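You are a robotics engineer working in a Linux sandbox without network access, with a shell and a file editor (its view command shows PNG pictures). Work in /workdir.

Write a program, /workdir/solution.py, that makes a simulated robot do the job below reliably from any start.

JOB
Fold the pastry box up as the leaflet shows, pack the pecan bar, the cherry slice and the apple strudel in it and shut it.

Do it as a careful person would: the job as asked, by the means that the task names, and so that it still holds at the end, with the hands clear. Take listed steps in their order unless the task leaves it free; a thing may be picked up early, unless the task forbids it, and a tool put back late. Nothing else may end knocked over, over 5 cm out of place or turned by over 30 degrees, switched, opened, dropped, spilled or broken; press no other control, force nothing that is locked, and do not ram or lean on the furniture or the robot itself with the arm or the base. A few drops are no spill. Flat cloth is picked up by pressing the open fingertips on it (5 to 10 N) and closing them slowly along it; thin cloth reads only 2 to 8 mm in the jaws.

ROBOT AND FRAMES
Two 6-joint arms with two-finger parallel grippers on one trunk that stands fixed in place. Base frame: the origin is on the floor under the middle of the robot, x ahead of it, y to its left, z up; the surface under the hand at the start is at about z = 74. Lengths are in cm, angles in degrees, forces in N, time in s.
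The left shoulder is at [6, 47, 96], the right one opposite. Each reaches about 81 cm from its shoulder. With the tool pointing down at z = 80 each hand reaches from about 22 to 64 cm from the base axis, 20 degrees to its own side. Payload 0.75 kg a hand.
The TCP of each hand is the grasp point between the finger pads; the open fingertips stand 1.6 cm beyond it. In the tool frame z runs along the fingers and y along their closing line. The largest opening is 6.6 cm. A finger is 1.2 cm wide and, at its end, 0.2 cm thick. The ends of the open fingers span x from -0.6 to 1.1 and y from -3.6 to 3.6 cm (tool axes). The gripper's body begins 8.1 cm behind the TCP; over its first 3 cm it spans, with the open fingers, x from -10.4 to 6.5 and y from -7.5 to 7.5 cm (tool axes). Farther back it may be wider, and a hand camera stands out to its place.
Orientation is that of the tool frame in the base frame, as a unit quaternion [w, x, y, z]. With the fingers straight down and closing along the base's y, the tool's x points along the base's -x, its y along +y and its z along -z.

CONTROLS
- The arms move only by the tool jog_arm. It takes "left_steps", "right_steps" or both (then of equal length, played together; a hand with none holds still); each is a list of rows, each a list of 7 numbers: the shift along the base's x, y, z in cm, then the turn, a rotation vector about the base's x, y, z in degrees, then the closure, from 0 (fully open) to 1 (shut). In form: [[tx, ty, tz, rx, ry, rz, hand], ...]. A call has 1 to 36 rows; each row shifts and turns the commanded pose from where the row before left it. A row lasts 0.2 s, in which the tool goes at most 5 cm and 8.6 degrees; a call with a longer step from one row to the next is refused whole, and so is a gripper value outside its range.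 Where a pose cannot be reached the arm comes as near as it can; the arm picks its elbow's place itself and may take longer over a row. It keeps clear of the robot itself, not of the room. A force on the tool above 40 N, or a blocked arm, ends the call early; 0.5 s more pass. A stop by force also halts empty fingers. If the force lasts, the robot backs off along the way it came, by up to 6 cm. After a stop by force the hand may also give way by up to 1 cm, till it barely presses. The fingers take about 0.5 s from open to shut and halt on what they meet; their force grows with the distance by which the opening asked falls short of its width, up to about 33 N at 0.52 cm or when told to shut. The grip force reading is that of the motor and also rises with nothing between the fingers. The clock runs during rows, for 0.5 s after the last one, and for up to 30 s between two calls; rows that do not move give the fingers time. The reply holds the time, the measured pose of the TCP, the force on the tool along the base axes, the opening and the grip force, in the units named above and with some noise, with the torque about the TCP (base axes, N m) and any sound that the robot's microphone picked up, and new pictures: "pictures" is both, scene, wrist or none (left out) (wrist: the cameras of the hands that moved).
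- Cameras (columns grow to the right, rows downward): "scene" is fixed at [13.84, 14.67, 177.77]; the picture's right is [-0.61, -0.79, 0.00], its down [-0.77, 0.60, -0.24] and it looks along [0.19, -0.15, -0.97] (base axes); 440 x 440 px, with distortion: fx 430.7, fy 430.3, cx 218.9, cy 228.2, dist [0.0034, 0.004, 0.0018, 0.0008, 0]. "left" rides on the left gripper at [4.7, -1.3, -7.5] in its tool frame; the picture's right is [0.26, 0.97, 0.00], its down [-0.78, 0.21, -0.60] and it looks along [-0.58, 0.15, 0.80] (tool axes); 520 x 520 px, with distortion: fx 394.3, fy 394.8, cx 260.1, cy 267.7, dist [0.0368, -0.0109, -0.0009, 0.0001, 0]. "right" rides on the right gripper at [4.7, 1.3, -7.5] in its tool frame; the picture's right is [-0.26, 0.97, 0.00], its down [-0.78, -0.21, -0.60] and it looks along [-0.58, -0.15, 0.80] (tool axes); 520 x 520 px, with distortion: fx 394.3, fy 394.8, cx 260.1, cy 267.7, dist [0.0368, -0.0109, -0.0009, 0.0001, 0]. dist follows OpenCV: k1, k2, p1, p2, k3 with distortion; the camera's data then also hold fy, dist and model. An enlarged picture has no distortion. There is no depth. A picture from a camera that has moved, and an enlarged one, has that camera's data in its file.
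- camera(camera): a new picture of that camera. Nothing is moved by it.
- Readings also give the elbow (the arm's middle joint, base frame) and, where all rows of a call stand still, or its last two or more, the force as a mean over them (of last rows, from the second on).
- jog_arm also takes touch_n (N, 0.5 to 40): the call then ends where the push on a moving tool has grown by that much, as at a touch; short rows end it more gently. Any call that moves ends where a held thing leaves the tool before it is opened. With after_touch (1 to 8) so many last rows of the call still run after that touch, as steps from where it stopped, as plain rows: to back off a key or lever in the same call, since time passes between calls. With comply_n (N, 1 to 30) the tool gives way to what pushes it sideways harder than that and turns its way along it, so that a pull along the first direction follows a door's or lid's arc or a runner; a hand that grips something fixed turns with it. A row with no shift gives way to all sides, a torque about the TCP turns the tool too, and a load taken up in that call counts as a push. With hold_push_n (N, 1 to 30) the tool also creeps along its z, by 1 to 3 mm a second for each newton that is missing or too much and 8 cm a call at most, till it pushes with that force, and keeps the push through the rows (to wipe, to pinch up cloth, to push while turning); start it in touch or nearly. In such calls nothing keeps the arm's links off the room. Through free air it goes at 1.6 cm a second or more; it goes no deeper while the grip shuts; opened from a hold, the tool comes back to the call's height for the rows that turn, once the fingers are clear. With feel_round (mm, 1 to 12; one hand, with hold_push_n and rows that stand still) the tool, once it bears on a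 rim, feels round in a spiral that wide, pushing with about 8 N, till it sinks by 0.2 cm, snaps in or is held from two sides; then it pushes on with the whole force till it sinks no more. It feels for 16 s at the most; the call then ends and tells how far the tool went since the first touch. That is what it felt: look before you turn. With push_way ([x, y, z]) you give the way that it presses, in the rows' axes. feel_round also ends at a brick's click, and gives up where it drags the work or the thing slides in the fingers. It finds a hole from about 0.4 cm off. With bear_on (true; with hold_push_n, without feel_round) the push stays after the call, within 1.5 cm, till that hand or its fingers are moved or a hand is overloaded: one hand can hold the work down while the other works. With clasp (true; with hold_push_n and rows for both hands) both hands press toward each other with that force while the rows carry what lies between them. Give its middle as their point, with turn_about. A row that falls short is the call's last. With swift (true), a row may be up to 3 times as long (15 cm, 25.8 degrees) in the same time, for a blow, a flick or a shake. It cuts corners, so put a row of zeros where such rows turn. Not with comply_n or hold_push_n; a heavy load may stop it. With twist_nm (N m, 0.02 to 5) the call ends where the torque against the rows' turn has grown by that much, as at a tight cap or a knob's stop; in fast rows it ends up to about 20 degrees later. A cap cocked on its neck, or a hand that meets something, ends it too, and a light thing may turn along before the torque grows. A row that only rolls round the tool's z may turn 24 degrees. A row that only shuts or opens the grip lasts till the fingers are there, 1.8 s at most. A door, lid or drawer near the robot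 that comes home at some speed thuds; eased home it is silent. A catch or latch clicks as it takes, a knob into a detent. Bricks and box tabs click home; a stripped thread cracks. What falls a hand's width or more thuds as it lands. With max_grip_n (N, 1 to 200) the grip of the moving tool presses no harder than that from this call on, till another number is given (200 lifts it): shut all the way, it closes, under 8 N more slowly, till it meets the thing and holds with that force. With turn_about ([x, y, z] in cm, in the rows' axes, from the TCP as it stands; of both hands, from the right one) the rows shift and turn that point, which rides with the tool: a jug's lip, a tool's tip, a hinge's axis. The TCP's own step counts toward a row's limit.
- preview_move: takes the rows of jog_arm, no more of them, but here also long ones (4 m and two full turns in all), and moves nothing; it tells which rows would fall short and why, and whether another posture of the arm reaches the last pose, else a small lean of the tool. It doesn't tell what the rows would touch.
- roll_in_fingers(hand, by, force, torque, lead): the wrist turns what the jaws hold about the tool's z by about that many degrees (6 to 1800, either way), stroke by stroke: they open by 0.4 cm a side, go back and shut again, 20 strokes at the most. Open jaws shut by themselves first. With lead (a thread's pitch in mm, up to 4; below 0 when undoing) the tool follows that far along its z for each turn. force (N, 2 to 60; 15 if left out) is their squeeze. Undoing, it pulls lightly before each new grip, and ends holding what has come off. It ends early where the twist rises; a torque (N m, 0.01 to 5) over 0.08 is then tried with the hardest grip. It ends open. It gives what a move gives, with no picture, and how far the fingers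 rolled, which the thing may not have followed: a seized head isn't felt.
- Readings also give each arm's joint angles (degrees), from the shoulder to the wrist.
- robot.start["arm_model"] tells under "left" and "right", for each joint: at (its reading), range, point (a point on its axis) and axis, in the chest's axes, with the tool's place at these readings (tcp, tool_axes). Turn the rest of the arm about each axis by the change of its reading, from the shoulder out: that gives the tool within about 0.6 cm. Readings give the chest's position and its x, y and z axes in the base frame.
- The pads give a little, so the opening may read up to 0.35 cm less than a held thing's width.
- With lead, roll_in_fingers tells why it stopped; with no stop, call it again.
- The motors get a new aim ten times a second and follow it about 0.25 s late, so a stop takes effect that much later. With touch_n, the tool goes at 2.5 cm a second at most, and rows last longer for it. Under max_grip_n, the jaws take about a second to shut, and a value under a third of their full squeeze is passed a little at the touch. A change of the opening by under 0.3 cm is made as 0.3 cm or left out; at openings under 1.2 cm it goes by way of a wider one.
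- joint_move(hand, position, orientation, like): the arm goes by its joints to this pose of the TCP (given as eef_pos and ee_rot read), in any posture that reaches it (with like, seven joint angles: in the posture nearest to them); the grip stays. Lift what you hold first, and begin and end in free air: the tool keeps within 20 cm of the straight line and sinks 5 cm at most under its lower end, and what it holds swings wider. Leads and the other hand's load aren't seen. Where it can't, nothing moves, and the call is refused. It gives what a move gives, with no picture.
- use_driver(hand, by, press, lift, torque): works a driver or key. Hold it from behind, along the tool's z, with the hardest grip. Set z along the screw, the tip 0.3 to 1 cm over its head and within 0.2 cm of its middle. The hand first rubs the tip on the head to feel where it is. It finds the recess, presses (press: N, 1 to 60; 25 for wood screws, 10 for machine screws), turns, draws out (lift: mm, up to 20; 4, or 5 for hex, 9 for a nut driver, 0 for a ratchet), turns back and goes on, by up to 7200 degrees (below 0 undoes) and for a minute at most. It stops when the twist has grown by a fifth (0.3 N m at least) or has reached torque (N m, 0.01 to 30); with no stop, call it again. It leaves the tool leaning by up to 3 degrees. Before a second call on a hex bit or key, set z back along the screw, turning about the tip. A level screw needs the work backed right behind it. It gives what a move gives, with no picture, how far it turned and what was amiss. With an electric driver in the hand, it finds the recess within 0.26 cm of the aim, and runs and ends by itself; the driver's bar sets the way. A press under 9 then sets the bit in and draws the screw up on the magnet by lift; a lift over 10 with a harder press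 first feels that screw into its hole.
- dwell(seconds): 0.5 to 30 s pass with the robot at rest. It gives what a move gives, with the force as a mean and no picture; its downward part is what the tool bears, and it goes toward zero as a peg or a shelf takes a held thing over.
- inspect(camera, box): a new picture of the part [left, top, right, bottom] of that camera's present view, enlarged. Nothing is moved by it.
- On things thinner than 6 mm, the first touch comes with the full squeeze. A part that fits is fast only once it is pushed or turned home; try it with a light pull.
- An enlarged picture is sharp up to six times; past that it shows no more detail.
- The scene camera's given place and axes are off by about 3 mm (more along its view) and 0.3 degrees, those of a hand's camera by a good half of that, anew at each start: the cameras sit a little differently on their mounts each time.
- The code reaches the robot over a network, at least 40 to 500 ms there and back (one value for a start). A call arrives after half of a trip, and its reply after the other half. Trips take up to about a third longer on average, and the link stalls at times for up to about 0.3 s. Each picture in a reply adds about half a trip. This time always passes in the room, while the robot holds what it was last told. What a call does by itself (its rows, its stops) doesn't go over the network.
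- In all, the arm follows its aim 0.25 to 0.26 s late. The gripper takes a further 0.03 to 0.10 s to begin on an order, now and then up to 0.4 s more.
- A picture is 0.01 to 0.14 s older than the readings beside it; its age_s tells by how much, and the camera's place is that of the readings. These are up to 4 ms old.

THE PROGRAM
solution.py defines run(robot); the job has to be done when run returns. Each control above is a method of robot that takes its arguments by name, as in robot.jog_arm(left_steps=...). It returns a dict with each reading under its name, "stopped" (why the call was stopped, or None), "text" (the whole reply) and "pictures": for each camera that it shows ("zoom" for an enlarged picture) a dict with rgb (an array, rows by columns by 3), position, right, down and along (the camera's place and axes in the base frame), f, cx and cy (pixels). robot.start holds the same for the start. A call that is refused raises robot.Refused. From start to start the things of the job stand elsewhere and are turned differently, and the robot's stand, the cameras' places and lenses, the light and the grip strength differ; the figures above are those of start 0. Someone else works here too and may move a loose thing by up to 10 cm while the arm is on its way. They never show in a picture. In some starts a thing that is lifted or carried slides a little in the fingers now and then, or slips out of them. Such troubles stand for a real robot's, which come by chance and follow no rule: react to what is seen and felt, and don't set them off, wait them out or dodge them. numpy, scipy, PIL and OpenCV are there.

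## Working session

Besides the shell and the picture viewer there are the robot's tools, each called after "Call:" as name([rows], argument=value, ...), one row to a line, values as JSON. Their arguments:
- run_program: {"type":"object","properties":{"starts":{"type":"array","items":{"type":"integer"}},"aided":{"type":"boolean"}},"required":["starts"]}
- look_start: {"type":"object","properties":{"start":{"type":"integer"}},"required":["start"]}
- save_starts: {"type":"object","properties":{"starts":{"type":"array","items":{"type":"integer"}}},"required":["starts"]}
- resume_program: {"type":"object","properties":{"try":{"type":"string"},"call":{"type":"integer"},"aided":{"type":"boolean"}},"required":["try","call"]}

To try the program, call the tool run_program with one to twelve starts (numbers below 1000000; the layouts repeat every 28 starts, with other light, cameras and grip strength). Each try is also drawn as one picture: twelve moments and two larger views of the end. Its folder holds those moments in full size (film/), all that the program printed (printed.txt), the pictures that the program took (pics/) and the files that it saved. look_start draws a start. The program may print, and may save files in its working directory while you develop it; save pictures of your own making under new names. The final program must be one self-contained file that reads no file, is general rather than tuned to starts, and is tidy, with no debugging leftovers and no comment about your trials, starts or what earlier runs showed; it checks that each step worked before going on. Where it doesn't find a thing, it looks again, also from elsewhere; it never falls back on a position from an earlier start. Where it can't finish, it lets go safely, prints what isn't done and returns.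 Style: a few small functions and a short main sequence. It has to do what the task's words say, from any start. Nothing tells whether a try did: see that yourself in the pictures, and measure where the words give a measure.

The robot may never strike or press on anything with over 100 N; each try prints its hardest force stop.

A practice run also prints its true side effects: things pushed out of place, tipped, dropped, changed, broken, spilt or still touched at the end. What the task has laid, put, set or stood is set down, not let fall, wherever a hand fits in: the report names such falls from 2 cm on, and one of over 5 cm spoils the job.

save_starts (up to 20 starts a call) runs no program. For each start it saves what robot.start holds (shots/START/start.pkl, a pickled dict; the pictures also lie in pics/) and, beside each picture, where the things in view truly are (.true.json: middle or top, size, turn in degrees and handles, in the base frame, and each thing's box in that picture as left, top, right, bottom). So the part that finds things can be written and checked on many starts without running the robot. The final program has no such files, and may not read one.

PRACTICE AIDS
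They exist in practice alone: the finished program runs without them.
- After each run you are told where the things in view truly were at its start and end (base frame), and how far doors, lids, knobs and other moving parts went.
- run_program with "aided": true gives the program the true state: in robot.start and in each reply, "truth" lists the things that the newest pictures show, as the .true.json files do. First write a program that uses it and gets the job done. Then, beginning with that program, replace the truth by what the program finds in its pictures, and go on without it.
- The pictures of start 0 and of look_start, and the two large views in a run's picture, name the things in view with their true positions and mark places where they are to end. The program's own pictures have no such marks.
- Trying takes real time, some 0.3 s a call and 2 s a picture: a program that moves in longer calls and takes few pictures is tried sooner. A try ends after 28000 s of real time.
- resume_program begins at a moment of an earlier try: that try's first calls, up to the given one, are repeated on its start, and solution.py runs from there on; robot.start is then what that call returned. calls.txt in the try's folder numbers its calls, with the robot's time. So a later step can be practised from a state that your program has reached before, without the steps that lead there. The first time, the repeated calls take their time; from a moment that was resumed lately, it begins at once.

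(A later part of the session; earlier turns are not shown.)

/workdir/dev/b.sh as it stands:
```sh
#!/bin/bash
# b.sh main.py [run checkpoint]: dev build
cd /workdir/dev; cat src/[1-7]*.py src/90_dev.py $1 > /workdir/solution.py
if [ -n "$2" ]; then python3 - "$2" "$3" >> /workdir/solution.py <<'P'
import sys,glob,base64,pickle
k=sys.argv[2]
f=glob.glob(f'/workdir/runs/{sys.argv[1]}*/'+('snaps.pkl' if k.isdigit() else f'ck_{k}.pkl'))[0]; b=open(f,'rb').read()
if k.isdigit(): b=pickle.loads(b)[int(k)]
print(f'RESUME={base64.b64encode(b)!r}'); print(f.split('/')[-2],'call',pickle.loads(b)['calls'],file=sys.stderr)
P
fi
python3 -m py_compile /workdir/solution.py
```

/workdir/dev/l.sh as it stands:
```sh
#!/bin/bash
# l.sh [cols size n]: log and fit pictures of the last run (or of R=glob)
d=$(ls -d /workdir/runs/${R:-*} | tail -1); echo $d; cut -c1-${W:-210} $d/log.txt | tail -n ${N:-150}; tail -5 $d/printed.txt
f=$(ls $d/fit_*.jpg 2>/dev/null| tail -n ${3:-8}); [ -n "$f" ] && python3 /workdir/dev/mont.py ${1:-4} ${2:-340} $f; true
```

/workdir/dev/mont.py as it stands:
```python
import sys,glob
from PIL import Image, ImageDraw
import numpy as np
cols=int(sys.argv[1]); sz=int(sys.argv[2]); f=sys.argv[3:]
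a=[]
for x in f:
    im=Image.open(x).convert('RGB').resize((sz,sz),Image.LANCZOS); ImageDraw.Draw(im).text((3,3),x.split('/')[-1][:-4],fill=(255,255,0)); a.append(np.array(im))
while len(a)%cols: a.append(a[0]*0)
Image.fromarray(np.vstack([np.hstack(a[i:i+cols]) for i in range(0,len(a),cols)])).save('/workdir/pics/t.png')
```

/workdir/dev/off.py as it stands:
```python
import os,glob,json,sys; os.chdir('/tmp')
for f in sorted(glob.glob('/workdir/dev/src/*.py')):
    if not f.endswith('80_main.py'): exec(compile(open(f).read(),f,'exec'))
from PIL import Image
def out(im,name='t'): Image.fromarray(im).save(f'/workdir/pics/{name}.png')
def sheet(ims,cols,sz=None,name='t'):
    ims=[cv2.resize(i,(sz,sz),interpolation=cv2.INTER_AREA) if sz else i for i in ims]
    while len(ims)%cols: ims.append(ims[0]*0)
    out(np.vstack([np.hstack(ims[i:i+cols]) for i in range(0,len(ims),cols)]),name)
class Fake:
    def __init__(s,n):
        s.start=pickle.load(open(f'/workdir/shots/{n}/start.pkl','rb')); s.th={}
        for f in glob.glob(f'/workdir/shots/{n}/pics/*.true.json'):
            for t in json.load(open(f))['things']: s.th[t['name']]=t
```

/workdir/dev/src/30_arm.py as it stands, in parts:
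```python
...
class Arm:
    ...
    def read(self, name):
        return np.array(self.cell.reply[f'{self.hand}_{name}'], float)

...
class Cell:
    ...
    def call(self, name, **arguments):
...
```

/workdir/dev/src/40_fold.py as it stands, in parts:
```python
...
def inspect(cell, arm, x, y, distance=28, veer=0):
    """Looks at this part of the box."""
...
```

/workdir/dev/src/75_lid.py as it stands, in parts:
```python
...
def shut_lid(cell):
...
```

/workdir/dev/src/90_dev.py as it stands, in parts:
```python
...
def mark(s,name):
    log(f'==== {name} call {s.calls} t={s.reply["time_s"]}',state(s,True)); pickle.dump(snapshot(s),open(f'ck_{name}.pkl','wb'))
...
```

```bash
cd /workdir/dev; cat src/20_vis.py; ls /workdir/shots | tr '\n' ' '; ls /workdir/runs | tail -50 | tr '\n' ' '
```

```text
# ---------------------------------------------------------------- the box and how it is seen
THICK = 0.3


def symmetric(half):
    return half + [(-x, y) for x, y in half[::-1]]


def box_panels():
    """name: (parent, point on its crease, crease axis, outline), all on the flat blank."""
    tab = [(2.9, -18.4), (3.1, -18.7), (6.15, -18.7), (6.35, -18.4)]
    panels = {
        'base': (None, (0, 0), (1, 0), symmetric([(8.4, -8.9), (8.4, 8.9)])),
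        'front': ('base', (0, -8.9), (-1, 0), symmetric([(8.55, -13.4), (8.55, -8.9)])),
        'top': ('front', (0, -13.4), (-1, 0), symmetric([(8.15, -14.1), (8.15, -13.4)])),
        'inner': ('top', (0, -14.1), (-1, 0), symmetric(tab + [(7.85, -18.4), (8.1, -14.1)])),
        'back': ('base', (0, 8.9), (1, 0), symmetric([(8.4, 8.9), (8.4, 13.4)])),
        'lid': ('back', (0, 13.4), (1, 0), symmetric([(7.95, 13.4), (7.95, 30.2)])),
        'flap': ('lid', (0, 30.2), (1, 0), symmetric([(7.5, 30.2), (6.3, 33.9)]))}
    wing = [(7.95, 14.05), (8.7, 14.2), (9.9, 14.8), (10.85, 15.7), (11.45, 16.85), (11.65, 18.1),
            (11.65, 28.1), (7.95, 29.5)]
    for s, name in ((-1, 'left'), (1, 'right')):
        def flip(points):
            return [(s * x, y) for x, y in points][::s]
        panels[name] = ('base', (s * 8.4, 0), (0, -s),
                        flip([(8.4, -8.6), (12.9, -8.6), (12.9, 8.6), (8.4, 8.6)]))
        panels[name + ' front ear'] = (name, (0, -8.6), (-1, 0), flip(
            [(8.73, -14.4), (11.72, -14.4), (12.72, -12.4), (12.72, -8.6), (8.73, -8.6)]))
        panels[name + ' back ear'] = (name, (0, 8.6), (1, 0), flip(
            [(8.73, 8.6), (12.72, 8.6), (12.72, 11.8), (11.72, 13.8), (8.73, 13.8)]))
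        panels[name + ' wing'] = ('lid', (s * 7.95, 0), (0, -s), flip(wing))
    return panels


PANELS = box_panels()
NAMES = list(PANELS)
CREASES = NAMES[1:]
SLOTS = [[(x0, -8.45), (x0, -8.0), (x1, -8.0), (x1, -8.45)] for x0, x1 in ((-6.45, -2.8), (2.8, 6.45))]


def chart_cells(points):
    return (np.asarray(points)[..., :2] + (14, 20)) * 40


def draw_chart():
    chart = np.full((2240, 1120), 255, np.uint8)
    for i, name in enumerate(NAMES):
        cv2.fillPoly(chart, [np.int32(chart_cells(PANELS[name][3]))], i)
    return chart


CHART = draw_chart()


def panel_at(points):
    cell = np.clip(np.nan_to_num(chart_cells(points)), 0, (1119, 2239)).astype(int)
    return CHART[cell[..., 1], cell[..., 0]]


def rim_samples(step=0.25):
    """Points along all rims: panel, place, outward normal, panel on the other side (or 255)."""
    rows = []
    for i, outline in [(i, PANELS[n][3]) for i, n in enumerate(NAMES)] + [(0, s) for s in SLOTS]:
        outline = np.array(outline, float)
        for a, b in zip(outline, np.roll(outline, -1, 0)):
            n = max(1, int(np.linalg.norm(b - a) / step))
            out = unit([b[1] - a[1], a[0] - b[0]])
            for t in (np.arange(n) + 0.5) / n:
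                p = a + t * (b - a)
                other = panel_at(p + 0.08 * out)
                rows.append([i, *p, *out, 255 if other == i else other])
    rows = np.array(rows)
    return rows[:, 0].astype(int), rows[:, 1:3], rows[:, 3:5], rows[:, 5].astype(int)


RIM_PANEL, RIM_POINT, RIM_OUT, RIM_OTHER = rim_samples()


def descends(name, ancestor):
    return name is not None and (name == ancestor or descends(PANELS[name][0], ancestor))


class Box:
    """Pose of the box and the angles of its creases."""

    def __init__(self, p, R, angles=None):
        self.p, self.R = np.array(p, float), np.array(R, float)
        self.angles = dict(angles or {n: 0.0 for n in NAMES})

    def copy(self):
        return Box(self.p, self.R, self.angles)

    def frames(self):
        """name: (rotation, shift) that takes a point of the flat blank to where it is now."""
        out = {}
        for name, (parent, point, axis, _) in PANELS.items():
            R, p = out[parent] if parent else (self.R, self.p)
            turn, pivot = rv(np.array([*axis, 0]) * self.angles[name]), np.array([*point, THICK / 2])
            out[name] = (R @ turn, p + R @ (pivot - turn @ pivot))
        return out

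    def point(self, xyz, name='base'):
        R, p = self.frames()[name]
        return np.asarray(xyz, float) @ R.T + p

    def stepped(self, step, centre):
        """Moved by step: turn about centre (3), shift (3), then each crease."""
        turn = rv(step[:3])
        box = Box(centre + turn @ (self.p - centre) + step[3:6], turn @ self.R, self.angles)
        for name, change in zip(CREASES, step[6:]):
            box.angles[name] += change
        return box

    def edges(self, eye):
        """The edges seen from eye: points, directions, weights, panels."""
        frames = self.frames()
        R = np.array([frames[n][0] for n in NAMES])
        p = np.array([frames[n][1] for n in NAMES])
        local_eye = np.einsum('kji,kj->ki', R, eye - p)
        view = local_eye[RIM_PANEL]
        rim_seen = ((view[:, :2] - RIM_POINT) * RIM_OUT).sum(1) > 0
        bend = np.array([self.angles[n] for n in NAMES])[np.maximum(RIM_PANEL, RIM_OTHER % 255)]
        crease = RIM_OTHER != 255
        points, weights, index = [], [], []
        for z, face_seen in ((THICK, view[:, 2] > THICK), (0.0, view[:, 2] < 0)):
            weight = np.where(face_seen != rim_seen, 1.0, 0.5 * face_seen)
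            weight = np.where(crease, 0.4 * face_seen * (bend > 30), weight)
            inset = crease * (z / 2) * np.tan(np.radians(np.clip(bend, 0, 110) / 2))
            keep = np.flatnonzero(weight > 0)
            points.append(np.column_stack([RIM_POINT - inset[:, None] * RIM_OUT, np.full(len(bend), z)])[keep])
            weights.append(weight[keep])
            index.append(keep)
        points, weights, index = map(np.concatenate, (points, weights, index))
        panel = RIM_PANEL[index]
        along = np.column_stack([-RIM_OUT[index, 1], RIM_OUT[index, 0], 0 * index])
        points = np.einsum('nij,nj->ni', R[panel], points) + p[panel]
        along = np.einsum('nij,nj->ni', R[panel], along)
        seen = np.ones(len(points), bool)
        for k in range(len(NAMES)):
            local = (points - p[k]) @ R[k]
            face = THICK if local_eye[k, 2] > THICK / 2 else 0.0
            t = (face - local[:, 2]) / (local_eye[k, 2] - local[:, 2] + 1e-9)
            hit = local + t[:, None] * (local_eye[k] - local)
            seen &= ~((t > 0.004) & (t < 1) & (panel_at(hit) == k) & (panel != k))
        return points[seen], along[seen], weights[seen], panel[seen]

    def motions(self, points, panel, centre):
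        """How the points move with each entry of a step."""
        rad, frames = np.pi / 180, self.frames()
        columns = [rad * np.cross(e, points - centre) for e in np.eye(3)]
        columns += [np.tile(e, (len(points), 1)) for e in np.eye(3)]
        for name in CREASES:
            _, point, axis, _ = PANELS[name]
            R, p = frames[name]
            carried = np.array([descends(n, name) for n in NAMES])[panel]
            columns.append(rad * carried[:, None] * np.cross(R @ [*axis, 0], points - R @ [*point, THICK / 2] - p))
        return np.stack(columns, -1)


def finger_corners(side, opening):
    return np.array([(x, side * (opening / 2 + y), z) for z, xs, ys in
                     ((1.6, (-0.07, 0.9), (0, 0.2)), (-8.1, (-2.1, 2.9), (0.0, 4.3))) for x in xs for y in ys])


class View:
    """An undistorted picture with its camera, and maps of how edge-like each pixel is."""
    TURNS = 12

    def __init__(self, picture, eye, axes, hand_pose=None, opening=None):
        self.eye, self.axes = eye, axes
        self.f = np.array([picture['f'], picture.get('fy', picture['f'])])
        self.c = np.array([picture['cx'], picture['cy']])
        K = np.array([[self.f[0], 0, self.c[0]], [0, self.f[1], self.c[1]], [0, 0, 1]])
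        dist = np.array(picture.get('dist', np.zeros(5)), float)
        self.rgb = cv2.undistort(np.ascontiguousarray(picture['rgb'], np.uint8), K, dist)
        self.size = np.array(self.rgb.shape[1::-1])
        self.clear = np.zeros(self.rgb.shape[:2], np.uint8)
        self.clear[8:-8, 6:-6] = 1
        if hand_pose is not None:
            self.hide_fingers(hand_pose, opening)
        self.tensor = self.edge_tensor()
        self.maps = {}

    def pixels(self, points):
        q = (np.asarray(points, float) - self.eye) @ self.axes
        return q[..., :2] / np.maximum(q[..., 2:], 0.3) * self.f + self.c

    def hide_fingers(self, pose, opening):
        mask = np.zeros_like(self.clear)
        for side in (-1, 1):
            corners = finger_corners(side, opening)
            corners[4:] = corners[:4] + 0.8 * (corners[4:] - corners[:4])
            cv2.fillConvexPoly(mask, cv2.convexHull(np.int32(self.pixels(corners @ pose[1].T + pose[0]))), 1)
        self.clear[cv2.dilate(mask, np.ones((23, 23))) > 0] = 0

    def edge_tensor(self):
        log = np.log(cv2.GaussianBlur(np.float32(self.rgb), (0, 0), 0.9) + 12)
        r, g, b = cv2.split(log)
        xx = yy = xy = 0
        for channel in ((r + g + b) / 3, 3.5 * (r - g), 1.5 * (g - b)):
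            dx, dy = (cv2.Sobel(channel, cv2.CV_32F, i, 1 - i, scale=1 / 8) for i in (1, 0))
            xx, yy, xy = xx + dx * dx, yy + dy * dy, xy + dx * dy
        return np.dstack([xx - yy, 2 * xy, xx + yy]) * self.clear[..., None]

    def edge_maps(self, blur):
        """For each direction of an edge's normal, how near each pixel is to such an edge (0 to 1)."""
        if blur not in self.maps:
            shrink = max(1, blur // 2)
            maps = []
            for a in np.arange(self.TURNS) * 2 * np.pi / self.TURNS:
                m = self.tensor @ np.float32([np.cos(a), np.sin(a), -0.4]) / 0.6
                m = np.maximum(m, 0) / (self.tensor[..., 2] + 0.035 ** 2)
                m = cv2.dilate(cv2.blur(m, (3, 3)), np.ones((shrink + 1 - shrink % 2,) * 2))[::shrink, ::shrink]
                maps.append(cv2.GaussianBlur(m, (0, 0), 0.6 * blur / shrink))
            maps = np.array(maps)
            maps[:, [0, -1]] = maps[:, :, [0, -1]] = 0
            self.maps[blur] = maps, shrink
        return self.maps[blur]

    def linearised(self, box, centre, margin=0):
        """Pixels of the box's edges, their normals, weights and how they move with a step."""
        points, along, weight, panel = box.edges(self.eye)
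        uv = self.pixels(points)
        keep = ((points - self.eye) @ self.axes[:, 2] > 2) & (uv > -margin).all(1) & (uv < self.size + margin).all(1)
        if not margin:
            cell = np.clip(uv, 0, self.size - 1).astype(int)
            keep &= self.clear[cell[:, 1], cell[:, 0]] > 0
        points, along, weight, panel, uv = (a[keep] for a in (points, along, weight, panel, uv))
        q = (points - self.eye) @ self.axes
        project = (self.axes.T[None, :2] - (q[:, :2] / q[:, 2:])[..., None] * self.axes[:, 2]) \
            * (self.f / q[:, 2:])[..., None]
        tangent = np.einsum('nij,nj->ni', project, along)
        length = np.linalg.norm(tangent, axis=1) + 1e-9
        normal = np.column_stack([-tangent[:, 1], tangent[:, 0]]) / length[:, None]
        return uv, normal, weight * np.sqrt(length / 25), project @ box.motions(points, panel, centre), panel


def search(view, box, centre, prior, blurs, rng):
    """The step, drawn from ever narrower clouds, that lays the box's edges best on the picture's."""
    mean, cov, stiffness = np.zeros(len(prior)), prior, np.linalg.inv(prior)
    for blur in blurs:
        uv, normal, weight, moves, _ = view.linearised(box.stepped(mean, centre), centre, 4 * blur)
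        if len(uv) < 10:
            break
        pick = rng.permutation(len(uv))[:260]
        weight = weight[pick] * len(uv) / len(pick)
        maps, shrink = view.edge_maps(blur)
        turn = np.round(atand(normal[pick, 1], normal[pick, 0]) / 180 * View.TURNS).astype(int) % View.TURNS
        base, flat = mean, np.float32(moves[pick].transpose(2, 1, 0).reshape(len(mean), -1))
        for count in (2500, 800, 800):
            steps = rng.multivariate_normal(mean, cov, count, method='cholesky')
            cell = ((np.float32(steps - base) @ flat).reshape(count, 2, -1) + np.float32(uv[pick].T)) / shrink + 0.5
            u, v = (np.clip(cell[:, i], 0, maps.shape[2 - i] - 1).astype(np.int32) for i in (0, 1))
            score = maps[turn, v, u] @ weight - 0.7 * ((steps @ stiffness) * steps).sum(1)
            best = steps[np.argsort(-score)[:40]]
            mean, cov = best.mean(0), 0.9 * np.cov(best.T) + 0.25 * cov
    return mean


def polish(view, box, centre, prior, step):
    """Least squares on the nearest edges: the step, its covariance, and the points' support and weight."""
    stiffness = np.linalg.inv(prior)
    for reach in (7, 5, 4, 3, 3):
        uv, normal, weight, moves, panel = view.linearised(box.stepped(step, centre), centre)
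        if len(uv) < 10:
            return step, prior, 0 * weight, weight, panel
        offsets = np.arange(-reach, reach + 0.1, 0.5)
        at = np.float32(uv[:, None] + offsets[:, None] * normal[:, None])
        tensor = cv2.remap(view.tensor, at[..., 0], at[..., 1], cv2.INTER_LINEAR)
        nx, ny = normal.T
        power = np.einsum('nkc,cn->nk', tensor, [nx * nx - ny * ny, 2 * nx * ny, 0 * nx - 0.4]).clip(0) / 0.6
        peak = np.zeros_like(power, bool)
        peak[:, 1:-1] = (power[:, 1:-1] >= power[:, :-2]) & (power[:, 1:-1] > power[:, 2:])
        strength = peak * power / (tensor[..., 2] + 0.025 ** 2) * np.exp(-2 * (offsets / reach) ** 2)
        miss, support = offsets[strength.argmax(1)], strength.max(1)
        J, w = np.einsum('ni,nip->np', normal, moves), 0.1 * weight * support
        H = (J.T * w) @ J + stiffness
        step = step + np.linalg.solve(H, J.T @ (w * miss) - stiffness @ step)
    return step, np.linalg.inv(H), support, weight, panel


def fit(view, box, centre, prior, tries=3):
    """A score, the step from this box to the one in the picture, its covariance, and the share of edges found."""
    rng, found = np.random.default_rng(0), []
    for attempt in range(tries + 1):
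        step = np.zeros(len(prior))
        if attempt:
            step = search(view, box, centre, prior, (16, 8, 4, 2)[(attempt - 1) % 3:], rng)
        step, cov, support, weight, panel = polish(view, box, centre, prior, step)
        score = (support - 0.1) @ weight - 0.7 * step @ np.linalg.solve(prior, step)
        found.append((score, step, cov, support @ weight / (weight.sum() + 10)))
    view.scores = [round(f[0]) for f in found]  #dev
    return max(found, key=lambda f: f[0])


def candidates(view, box, reach, turn, count=6):
    """The likeliest places of the box within reach and turn of the given one."""
    maps, shrink = view.edge_maps(16)
    maps = maps - 0.8 * maps.mean(0)
    ticks = np.arange(-reach, reach + 0.1, 1.2)
    shifts = np.array([(x, y, 0) for x in ticks for y in ticks])
    found = []
    for yaw in np.arange(-turn, turn + 0.1, 4):
        turned = Box(box.p, Rz(yaw) @ box.R, box.angles)
        points, along, weight, _ = (a[::7] for a in turned.edges(view.eye))
        uv = view.pixels(points + shifts[:, None])
        tangent = view.pixels(points + 0.1 * along + shifts[:, None]) - uv
        way = np.round(atand(tangent[..., 0], -tangent[..., 1]) / 180 * View.TURNS).astype(int) % View.TURNS
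        u, v = (np.clip(uv[..., i] / shrink + 0.5, 0, maps.shape[2 - i] - 1).astype(int) for i in (0, 1))
        score = maps[way, v, u] @ weight
        found += [(score[i], yaw, shifts[i]) for i in np.argsort(-score)[:12]]
    best = []
    for _, yaw, shift in sorted(found, key=lambda f: -f[0]):
        if len(best) < count and all(np.linalg.norm(shift - s) + abs(yaw - y) / 3 > 4 for y, s in best):
            best.append((yaw, shift))
    return [Box(box.p + shift, Rz(yaw) @ box.R, box.angles) for yaw, shift in best]


0 1 10 11 12 13 14 15 16 17 18 19 2 20 21 22 23 24 25 26 27 3 4 5 6 7 8 9 021_start22 022_start15 023_start15 024_start15 025_start15 026_start15 027_start15 028_start15 029_start15 030_start15 031_start15 032_start15 033_start15 034_start15 035_start15 036_start15 037_start15 038_start15 039_start15 040_start15 041_start15 042_start15 043_start15 044_start15 045_start15 046_start15 047_start15 048_start15 049_start15 050_start15 051_start15 052_start15 053_start15 054_start15 055_start15 056_start15 057_start15 058_start15 059_start15 060_start15 061_start15 062_start15 063_start15 064_start15 065_start15 066_start15 067_start15 068_start15 069_start15 070_start15 
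```

View /workdir/start0/pics/000_scene.png

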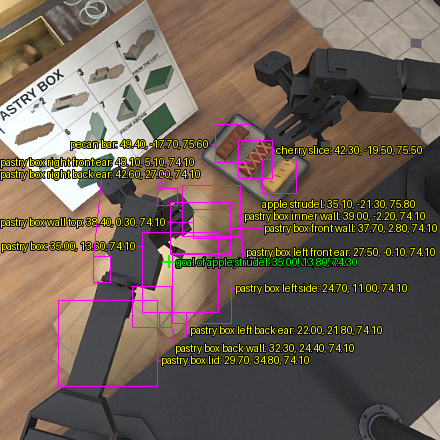

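```bash
cd /workdir/dev; cat > m1.py <<'E'
def main(cell):
    L,Rr=cell.left,cell.right
    inspect(cell,L,0,22,34)
    inspect(cell,Rr,0,0); cell.call("camera",camera="scene")
    cell.verbose=1
    shut_lid(cell)
    cell.call('dwell',seconds=30); cell.call("camera",camera="scene"); cell.mark('shut')
    cell.call('dwell',seconds=30); cell.call("camera",camera="scene"); cell.mark('shut2')
E
./b.sh m1.py 063 packed; ls ../runs/070_start15 ../runs/063_start15 | head -60
```

```text
../runs/063_start15:
calls.txt
ck_packed.pkl
film
film.png
fit_0603.jpg
fit_0617.jpg
fit_0640.jpg
fit_0663.jpg
fit_0677.jpg
log.txt
pics
printed.txt
replies.pkl
snaps.pkl
solution.py

../runs/070_start15:
calls.txt
ck_raised.pkl
film
film.png
fit_0601.jpg
fit_0604.jpg
log.txt
pics
printed.txt
replies.pkl
snaps.pkl
solution.py063_start15 call 677
```

Call:
resume_program(try="063_start15", call=677, aided=true)

```text
start 15: the program ran to its end; ended at 1395 s after 50 calls; force stops 0; side effects: none; picture: runs/071_start15/film.png
truly, at the start (base frame, cm): pastry box middle [40.1, 19.1, 74.1], turned 15.0 degrees; pecan bar middle [47.5, -34.0, 75.6], turned 115.0 degrees; pastry box inside top [40.1, 19.3, 74.3], turned 15.0 degrees; cherry slice middle [44.4, -27.3, 75.5], turned 115.0 degrees; apple strudel middle [41.2, -20.6, 75.8], turned 113.0 degrees; pastry box front wall middle [42.9, 8.3, 74.1], turned to -0.0 degrees (shut 90.0, open 0.0); pastry box left side middle [29.8, 16.4, 74.1], turned to 0.0 degrees (shut 90.0, open 0.0); pastry box wall top middle [43.6, 5.8, 74.1], turned to -0.0 degrees (shut 90.0, open 0.0); pastry box left front ear middle [32.7, 5.4, 74.1], turned to -0.0 degrees (shut 90.0, open 0.0); pastry box inner wall middle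 [44.2, 3.3, 74.1], turned to -0.0 degrees (shut 90.0, open 0.0); pastry box right side middle [50.4, 21.8, 74.1], turned to 0.0 degrees (shut 90.0, open 0.0); pastry box back wall middle [37.3, 29.9, 74.1], turned to -0.0 degrees (shut 90.0, open 0.0); pastry box right front ear middle [53.3, 10.7, 74.1], turned to -0.0 degrees (shut 90.0, open 0.0); pastry box left back ear middle [27.0, 27.2, 74.1], turned to 0.0 degrees (shut 90.0, open 0.0); pastry box right back ear middle [47.6, 32.5, 74.1], turned to 0.0 degrees (shut 90.0, open 0.0); pastry box lid middle [34.6, 40.2, 74.1], turned to 0.0 degrees (shut 90.0, open 0.0)
truly, at the end (base frame, cm): pastry box middle [42.5, 1.9, 74.1], turned -1.0 degrees; pecan bar middle [47.3, 2.4, 75.5], turned 179.0 degrees; pastry box wall top middle [42.3, -6.7, 78.7], turned to 79.2 degrees (shut 90.0, open 0.0); pastry box front wall middle [42.3, -7.0, 76.4], turned to 89.5 degrees (shut 90.0, open 0.0); pastry box inner wall middle [42.3, -6.3, 76.6], turned to 99.7 degrees (shut 90.0, open 0.0); pastry box lid flap middle [42.3, -5.8, 76.2], turned to 93.7 degrees (shut 90.0, open 0.0); pastry box lid middle [42.5, 2.4, 78.3], turned to 91.5 degrees (shut 90.0, open 0.0); baking tray middle [44.4, -27.3, 74.5], turned 115.0 degrees; pastry box left lid wing middle [34.5, 2.3, 76.6], turned to 87.6 degrees (shut 90.0, open 0.0); pastry box right lid wing middle [50.5, 2.0, 76.6], turned to 87.6 degrees (shut 90.0, open 0.0); pastry box left side middle [34.1, 2.1, 76.4], turned to 89.6 degrees (shut 90.0, open 0.0); pastry box right side middle [50.9, 1.8, 76.4], turned to 89.6 degrees (shut 90.0, open 0.0); pastry box back wall middle [42.7, 10.8, 76.4], turned to 90.7 degrees (shut 90.0, open 0.0); pastry box left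 back ear middle [36.8, 10.3, 76.4], turned to 96.7 degrees (shut 90.0, open 0.0); pastry box right back ear middle [48.5, 10.1, 76.4], turned to 96.6 degrees (shut 90.0, open 0.0); box leaflet middle [71.7, 11.9, 87.3], turned -75.0 degrees
truly, parts that move: pastry box front wall turns from 90 (shut) to 0 (open) degrees: -0 at the start, -0 to 90.6 on the way, 89.5 at the end; pastry box left side turns from 90 (shut) to 0 (open) degrees: 0 at the start, 0 to 89.6 on the way, 89.6 at the end; pastry box wall top turns from 90 (shut) to 0 (open) degrees: -0 at the start, -0 to 79.2 on the way, 79.2 at the end; pastry box left front ear turns from 90 (shut) to 0 (open) degrees: -0 at the start, -0 to -0 on the way, -0 at the end; pastry box inner wall turns from 90 (shut) to 0 (open) degrees: -0 at the start, -0 to 99.7 on the way, 99.7 at the end; pastry box right side turns from 90 (shut) to 0 (open) degrees: 0 at the start, 0 to 89.6 on the way, 89.6 at the end; pastry box back wall turns from 90 (shut) to 0 (open) degrees: -0 at the start, -0 to 90.8 on the way, 90.7 at the end; pastry box right front ear turns from 90 (shut) to 0 (open) degrees: -0 at the start, -0 to -0 on the way, -0 at the end
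```

```bash
cd /workdir/dev; N=70 ./l.sh 4 300 4
```

```text
/workdir/runs/071_start15
679   look42 q=0.65 219 [219, 219, 219, 219] step [-0.1 -0.1  0.1 -0.1 -0.   0.1] err [0.2 0.5 0.4] top=89±1(79) inner=90±1(100)
681   look43 q=0.60 216 [216, 216, 216, 216] step [ 0.  -0.2  0.1  0.   0.   0. ] err [0.3 0.5 0.4] top=89±1(79) inner=90±1(100)
683l 8.1,22.6,7.7 e-0.0,0.2,0.1 F2,-0,3 w6.59/0  front=89.5 top=79.2 inner=99.7 flap=93.7 left=88.6 LFE=89.6 LBE=93.6 LW=83.6 right=88.6 RFE=89.6 RBE=93.4 RW=86.7 @42.4,2.0,-2 
684l 8.0,22.6,7.4 e-0.1,0.2,-0.2 F2,-0,2 w3.58/0   
685l 8.0,22.5,1.9 e-0.0,0.1,0.1 F-7,2,4 w3.58/0   
686l 8.2,22.4,1.7 e0.1,-0.0,-0.1 F-9,-0,3 w3.58/0   
687l 8.1,22.4,1.7 e0.0,-0.0,-0.0 F1,-1,-4 w3.58/0   
688l 8.3,22.4,1.9 e0.2,0.0,0.1 F6,-0,0 w0.26/6  RW=85.7 
689l 8.3,22.4,1.9 e0.2,0.0,0.1 F5,-2,-5 w3.46/0   
690r 0.0,-8.5,12.8 e0.0,0.0,-0.2 F8,6,-4 w6.56/0   
691r 0.1,-8.5,12.9 e0.1,-0.0,-0.1 F4,4,-4 w0.19/0   
692r 0.1,-8.6,5.8 e0.1,-0.1,-0.2 F-2,-1,3 w0.19/0   
693r 0.1,-8.7,5.2 e0.2,-0.1,0.2 F-6,-7,7 w0.16/0   
694r 0.2,-8.5,5.1 e0.2,0.0,0.1 F-3,-3,14 w0.10/0  front=90.5 
695l 8.1,22.5,7.2 e0.0,0.1,-0.3 F7,-2,-6 w3.46/0   
696l -7.8,22.4,7.8 e0.2,0.0,0.2 F7,-1,-4 w3.46/0   
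697l -7.9,22.4,7.7 e0.2,0.0,0.1 F7,-1,-4 w3.46/0   
698l -7.9,22.4,1.7 e0.1,-0.0,-0.1 F-4,1,3 w3.46/0   
699l -8.0,22.4,1.8 e0.0,-0.0,0.0 F5,-2,-8 w3.46/0   
700l -8.1,22.4,1.9 e-0.0,0.0,0.1 F4,-0,-0 w0.26/8  LW=84.6 
701l -7.9,9.4,13.6 e0.2,0.2,-0.1 F-7,11,1 w0.26/8  back=74.5 lid=8.8 LW=85.7 
702l -8.2,9.1,13.6 e-0.1,-0.1,-0.1 F-6,10,0 w4.06/0  back=16.2 lid=-2.9 LW=83.7 
==== raised call 703 t=1284.4 front=90.5 top=79.2 inner=99.7 back=16.2 lid=-2.9 flap=93.7 left=88.7 LFE=89.6 LBE=93.6 LW=83.7 right=88.7 RFE=89.6 RBE=93.4 RW=85.6 @42.4,2.1,-1
704l -8.2,9.1,13.6 e-0.1,-0.1,-0.1 F-5,9,0 w4.06/0   
705l -8.2,9.0,17.2 e-0.1,-0.2,-0.5 F1,-2,-5 w4.06/0   
706l -0.4,35.6,17.9 e-0.3,-0.7,-0.1 F8,2,-4 w4.06/0   
707l -0.1,36.4,17.9 e-0.1,0.1,-0.1 F9,4,-2 w4.06/0   
708l -0.0,36.4,18.1 e-0.0,0.1,0.0 F3,1,-2 w0.03/0   
709l 0.1,13.7,12.7 e0.1,4.9,4.8 F-2,1,-2 w0.19/0  back=68.3 lid=6.3 
710l 0.3,9.2,7.8 e0.3,0.3,0.1 F-7,4,4 w0.19/0  back=89.8 lid=6.8 
711l 1.0,8.4,7.7 e0.9,0.9,0.1 F-6,8,4 w0.19/0  back=90.7 lid=19.1 
712l 1.1,7.6,7.6 e1.0,1.2,-0.1 F-7,8,3 w0.19/0  lid=30.7 LBE=94.1 RBE=94.0 
713l 1.1,5.7,7.6 e1.1,1.1,0.1 F-7,8,5 w0.19/0  lid=50.5 LBE=96.4 LW=85.7 RBE=96.4 
714l 0.8,2.9,7.5 e0.8,0.5,0.2 F-7,7,3 w0.19/0  lid=67.5 LBE=97.0 LW=86.7 RBE=97.0 RW=86.7 
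715l 0.7,0.7,7.3 e0.7,0.5,0.3 F-6,8,4 w0.22/0  lid=74.6 
716r 0.2,-8.1,5.5 e0.2,-0.1,0.0 F-2,-3,8 w1.06/0  front=90.0 lid=75.2 flap=105.6 
717l 1.0,-0.9,6.6 e1.0,0.6,0.6 F-8,9,8 w0.22/1  lid=80.8 flap=116.7 
718r 0.3,-8.1,5.5 e0.3,-0.0,0.1 F-2,-2,1 w1.09/0  front=90.4 flap=119.3 
719r 0.1,-16.1,13.2 e0.1,0.0,-0.2 F7,5,-5 w1.18/0  front=89.5 lid=82.4 flap=95.2 
720l 0.2,-2.7,5.0 e0.2,-0.2,0.2 F-1,1,5 w0.19/0  lid=90.4 flap=93.8 left=89.3 LBE=96.7 LW=87.6 right=89.3 RW=87.6 
721l 0.2,-2.6,4.8 e0.2,-0.1,-0.0 F0,1,10 w0.19/0  lid=91.5 left=89.6 right=89.6 
722l 0.2,-2.7,4.8 e0.2,-0.2,-0.0 F-1,1,2 w0.19/0   
723l 0.0,-2.6,18.6 e0.0,-0.1,-0.2 F2,-2,-4 w0.19/0   
==== shut call 725 t=1363.1 front=89.5 top=79.2 inner=99.7 back=90.7 lid=91.5 flap=93.7 left=89.6 LFE=89.6 LBE=96.7 LW=87.6 right=89.6 RFE=89.6 RBE=96.8 RW=87.6 @42.5,1.9,-1
==== shut2 call 727 t=1394.3 front=89.5 top=79.2 inner=99.7 back=90.7 lid=91.5 flap=93.7 left=89.6 LFE=89.6 LBE=96.7 LW=87.6 right=89.6 RFE=89.6 RBE=96.8 RW=87.6 @42.5,1.9,-1
==== end call 727 t 1394.3 front=89.5 top=79.2 inner=99.7 back=90.7 lid=91.5 flap=93.7 left=89.6 LFE=89.6 LBE=96.7 LW=87.6 right=89.6 RFE=89.6 RBE=96.8 RW=87.6 @42.5,1.9,-1
```

View /workdir/runs/071_start15/film.png

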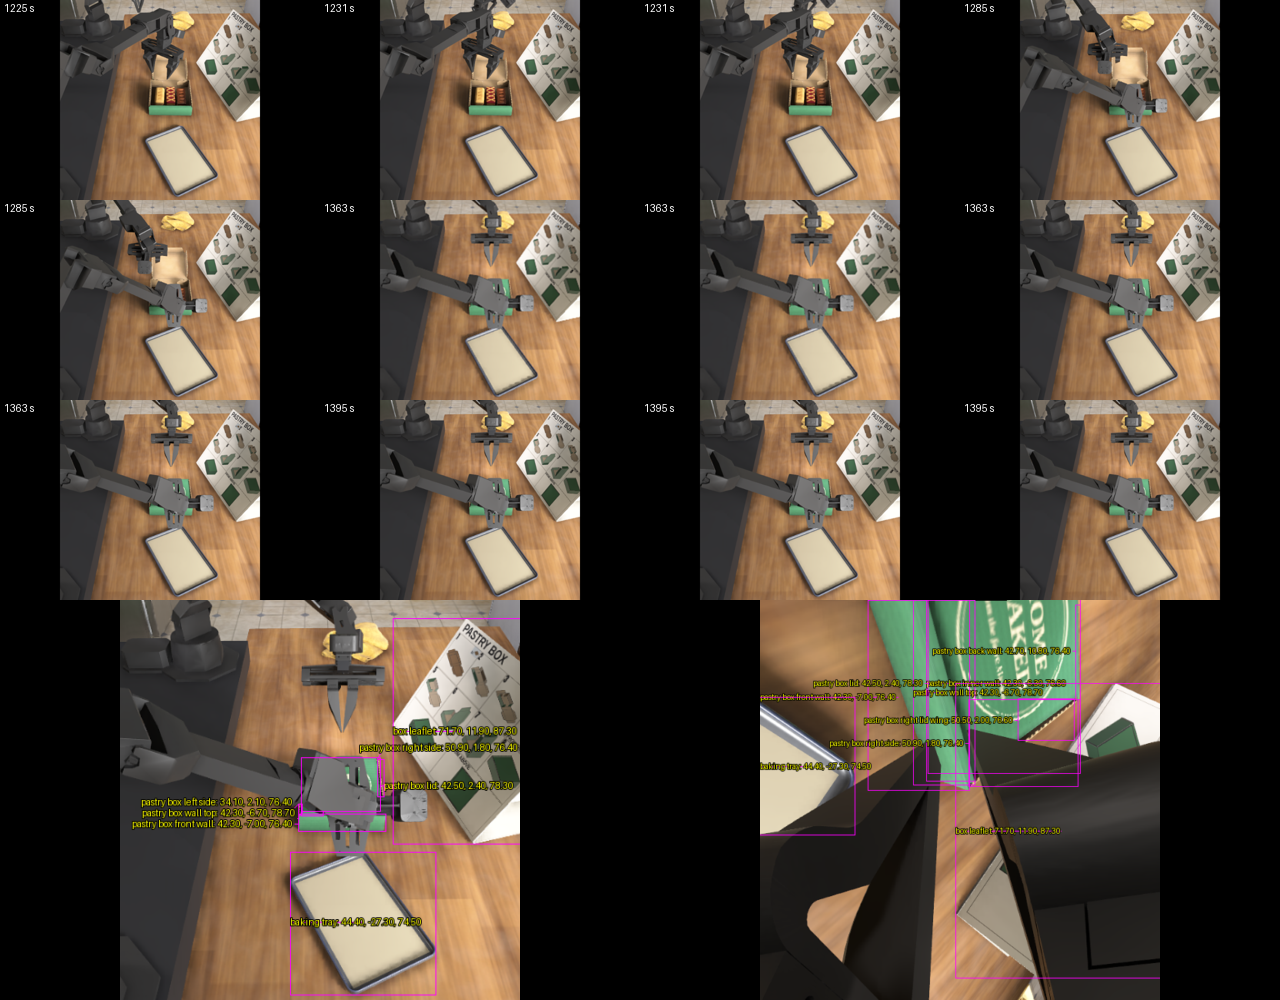

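```bash
cd /workdir/runs; for r in 034 043 045 050 060 061 062 063; do echo "## $r"; sed -n '/^def main/,$p' ${r}_*/solution.py | grep -v '^RESUME'; done
```

```text
## 034
def main(cell):
    L,Rr=cell.left,cell.right
    cell.verbose=0
    Rr.wake(); cell.box.p+=2.5*cell.box.R[:,0]; cell.expect("left",75,3); cell.look(L)
    carry(cell,np.array([40,13,TABLE])); inspect(cell,L,0,0); cell.mark('carried')
    crease(cell,'right',3,4.5,134,70); cell.mark('right')
    crease(cell,'inner',0,5.0,100,16); cell.mark('inner')
    park(L)
    inspect(cell,Rr,0,-5,34); inspect(cell,Rr,0,-8,24,30); cell.mark('calibrated')
    cell.verbose=1
    fold_ears(cell,L,Rr,'back',150,66); cell.mark('back ears')
## 043
def main(cell):
    L,Rr=cell.left,cell.right
    cell.verbose=0; L.guessed=Rr.guessed=True; L.trim*=0
    crease(cell,'right',3,4.5,134,70); cell.mark('right')
    crease(cell,'inner',0,5.0,100,12); cell.mark('inner')
    park(L)
    inspect(cell,Rr,0,-5,34); inspect(cell,Rr,0,-8,24,30); cell.mark('calibrated')
    cell.verbose=1
    fold_ears(cell,L,Rr,'back',150,66); cell.mark('back ears')
## 045
def main(cell):
    L,Rr=cell.left,cell.right
    cell.verbose=0
    park(Rr); inspect(cell,L,0,0)
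    carry(cell,np.array([38,16.5,TABLE])); inspect(cell,L,0,-5); cell.mark('carried2')
    crease(cell,L,'inner',0,5.0,100,12); cell.mark('inner')
    carry(cell,np.array([37.5,12,TABLE])); inspect(cell,L,0,0); cell.mark('carried3')
    cell.verbose=1
    fold_ears(cell,L,Rr,'back',150,66); cell.mark('back ears')
## 050
def main(cell):
    L,Rr=cell.left,cell.right
    cell.verbose=1
    Rr.push(-22*UP)
    fold_ears(cell,L,Rr,'back'); cell.mark('back ears')
    lift_off(Rr); park(Rr)
    fold_ears(cell,Rr,L,'front'); cell.mark('front ears')
## 060
def main(cell):
    L,Rr=cell.left,cell.right
    cell.verbose=1
    X,Y=cell.box.R[:,0],cell.box.R[:,1]
    L.forget_aim()
    toward=-sind(62)*X+cosd(62)*Y
    wall=(Rr.pose()[0]+Rr.pose()[1]@fingertip()-cell.box.p)@Y
    tip=cell.at(-6.2,wall+0.1,5.2)
    R=frame(-UP*cosd(46)-toward*sind(46),-toward)
    L.swing(*put(fingertip(),tip+2*UP-9*R[:,2],R))
    L.set_opening(0.2)
    L.move(*put(fingertip(),tip+1.5*UP,R),step=1); L.settle()
    L.move(*put(fingertip(),tip,R),step=0.3)
    Rr.set_opening(0,3,max_grip_n=8)
    cell.mark('press')
    for f in (8,14,20,25,30,34):
        L.push(-f*UP); L.set_opening(0.2,2)
    cell.zoom(cell.at(0,-9,2),14)
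    Rr.push(0*UP); Rr.set_opening(3)
    L.push(0*UP)
    L.move(*put(fingertip(),tip+2*UP-8*R[:,2],R))
    cell.zoom(cell.at(0,-9,2),14)
## 061
def main(cell):
    L,Rr=cell.left,cell.right
    cell.verbose=1
    log('roll',roll_front(cell)); cell.mark('squeezed')
    log('press',press_tabs(cell))
    Rr.push(0*UP); Rr.set_opening(3); lift_off(Rr)
    for n in ('front','top','inner','left','right'): cell.expect(n,89,1)
    for n in ('left front ear','right front ear'): cell.expect(n,90,0.5)
    cell.doubt(0.5,2)
    inspect(cell,Rr,0,-3); cell.mark('locked')
## 062
def main(cell):
    L,Rr=cell.left,cell.right
    cell.verbose=1
    log('press',press_tabs(cell))
    for n in ('front','top','inner','left','right'): cell.expect(n,89,1)
    for n in ('left front ear','right front ear'): cell.expect(n,90,0.5)
    shift_box(cell,np.array([41,4,TABLE]),0); cell.verbose=0
    park(Rr)
    inspect(cell,L,0,22,34); cell.mark('shifted')
    crease(cell,L,'flap',0,3.7,170,92); cell.mark('flap')
    crease(cell,L,'left wing',23,3.7,150,78); cell.mark('lw')
    crease(cell,L,'right wing',23,3.7,150,78); cell.mark('rw')
## 063
def main(cell):
    L,Rr=cell.left,cell.right
    park(L)
    inspect(cell,Rr,0,0)
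    survey(Rr,np.array([44,-27,75.]),30); Rr.view()
    cell.verbose=1
    for n,a,b in (('pecan bar',3.9,3.9),('cherry slice',-1.5,0.55),('apple strudel',-4.4,-4.4)):
        pack(cell,n,a,b); Rr.view(); t=cell.truth
        log('  >>',[(m[:3],((np.array(t[m]['centre'])-t['pastry box']['centre'])@Rz(t['pastry box']['yaw'])).round(1),t[m]['yaw']-t['pastry box']['yaw'],t[m]['tilt']) for m in ('pecan bar','cherry slice','apple strudel')])
    cell.verbose=0
    inspect(cell,Rr,0,0); cell.mark('packed')
```

```bash
cd /workdir/dev; cat lay.py; cat > t.py <<'E'
exec(open('/workdir/dev/off.py').read())
for n in range(28):
    f=Fake(n); th=f.th
    b=th['pastry box']; 
    ps=[th.get(k) for k in ('pecan bar','cherry slice','apple strudel')]
    lf=th.get('box leaflet'); tr=th.get('baking tray')
    print(n,'box',b['centre'][:2],b['yaw'],'| tray',tr and (tr['centre'][:2],tr['yaw']),'| leaf',lf and (lf['centre'][:2],lf['yaw']), [k for k in th if 'pastry box' not in k and k not in ('pecan bar','cherry slice','apple strudel','baking tray','box leaflet') and 'goal' not in k])
print(th['box leaflet']); print(th['baking tray']); print(th['pecan bar'])
E
python3 t.py
```

```text
import json,glob,numpy as np
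def load(s):
    T={}
    for f in glob.glob(f'/workdir/shots/{s}/pics/*.true.json'):
        d=json.load(open(f))
        for t in (d if isinstance(d,list) else d.get('things',d)): T[t['name']]=t
    return T
if __name__=='__main__':
    import matplotlib
0 box [35.0, 13.6] 14.0 | tray None | leaf None []
1 box [47.7, 18.9] 6.0 | tray None | leaf None []
2 box [39.3, 11.8] -11.0 | tray ([36.6, -23.2], 166.0) | leaf None []
3 box [40.9, 9.1] -43.0 | tray ([51.9, -31.7], -138.0) | leaf None []
4 box [31.2, 8.5] -6.0 | tray ([49.8, -24.6], 4.0) | leaf None []
5 box [41.4, 11.9] -32.0 | tray ([47.3, -30.4], -165.0) | leaf None []
6 box [31.8, 20.1] 21.0 | tray ([38.9, -17.2], 12.0) | leaf None []
7 box [50.9, 16.6] 3.0 | tray ([59.7, -18.8], 57.0) | leaf None []
8 box [46.2, 12.1] 19.0 | tray None | leaf None []
9 box [30.5, 15.8] -11.0 | tray ([44.6, -26.9], -46.0) | leaf None []
10 box [43.9, -1.4] -16.0 | tray ([42.1, -33.3], -24.0) | leaf None []
11 box [35.3, 18.9] -12.0 | tray ([32.3, -24.1], -162.0) | leaf None []
12 box [46.0, 18.5] -2.0 | tray ([37.5, -16.1], 134.0) | leaf None []
13 box [33.3, 20.6] 25.0 | tray ([32.9, -15.7], -119.0) | leaf None []
14 box [35.8, 18.8] -17.0 | tray ([31.8, -21.7], -156.0) | leaf None []
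15 box [40.1, 19.1] 15.0 | tray None | leaf None []
16 box [47.1, 17.1] -10.0 | tray ([52.5, -26.8], -53.0) | leaf None []
17 box [46.7, 4.0] 13.0 | tray ([47.6, -28.1], 30.0) | leaf None []
18 box [46.8, 10.8] -16.0 | tray ([35.8, -22.0], 14.0) | leaf None []
19 box [36.5, 18.1] -6.0 | tray ([42.2, -11.4], -15.0) | leaf None []
20 box [44.8, 4.4] -11.0 | tray ([32.9, -34.6], 114.0) | leaf None []
21 box [50.7, 11.6] -6.0 | tray ([47.1, -23.5], -126.0) | leaf None []
22 box [46.6, 20.1] 27.0 | tray ([46.0, -21.5], -15.0) | leaf None []
23 box [33.5, 3.5] 16.0 | tray ([37.4, -33.0], -127.0) | leaf None []
24 box [49.0, 17.8] -20.0 | tray ([47.9, -25.9], 117.0) | leaf None []
25 box [36.2, 15.9] 14.0 | tray ([50.7, -20.1], -90.0) | leaf None []
26 box [46.4, 1.3] 0.0 | tray ([49.5, -28.5], 163.0) | leaf None []
27 box [30.4, 7.1] -17.0 | tray ([37.0, -41.0], -23.0) | leaf None []Traceback (most recent call last):
  File "/workdir/dev/t.py", line 8, in <module>
    print(th['box leaflet']); print(th['baking tray']); print(th['pecan bar'])
          ~~^^^^^^^^^^^^^^^
KeyError: 'box leaflet'
```

```bash
cd /workdir/dev; cat > t.py <<'E'
exec(open('/workdir/dev/off.py').read())
sheet([Fake(n).start['pictures']['right']['rgb'] for n in range(28)],7,220)
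E
python3 t.py
```

```text
(no output)
```

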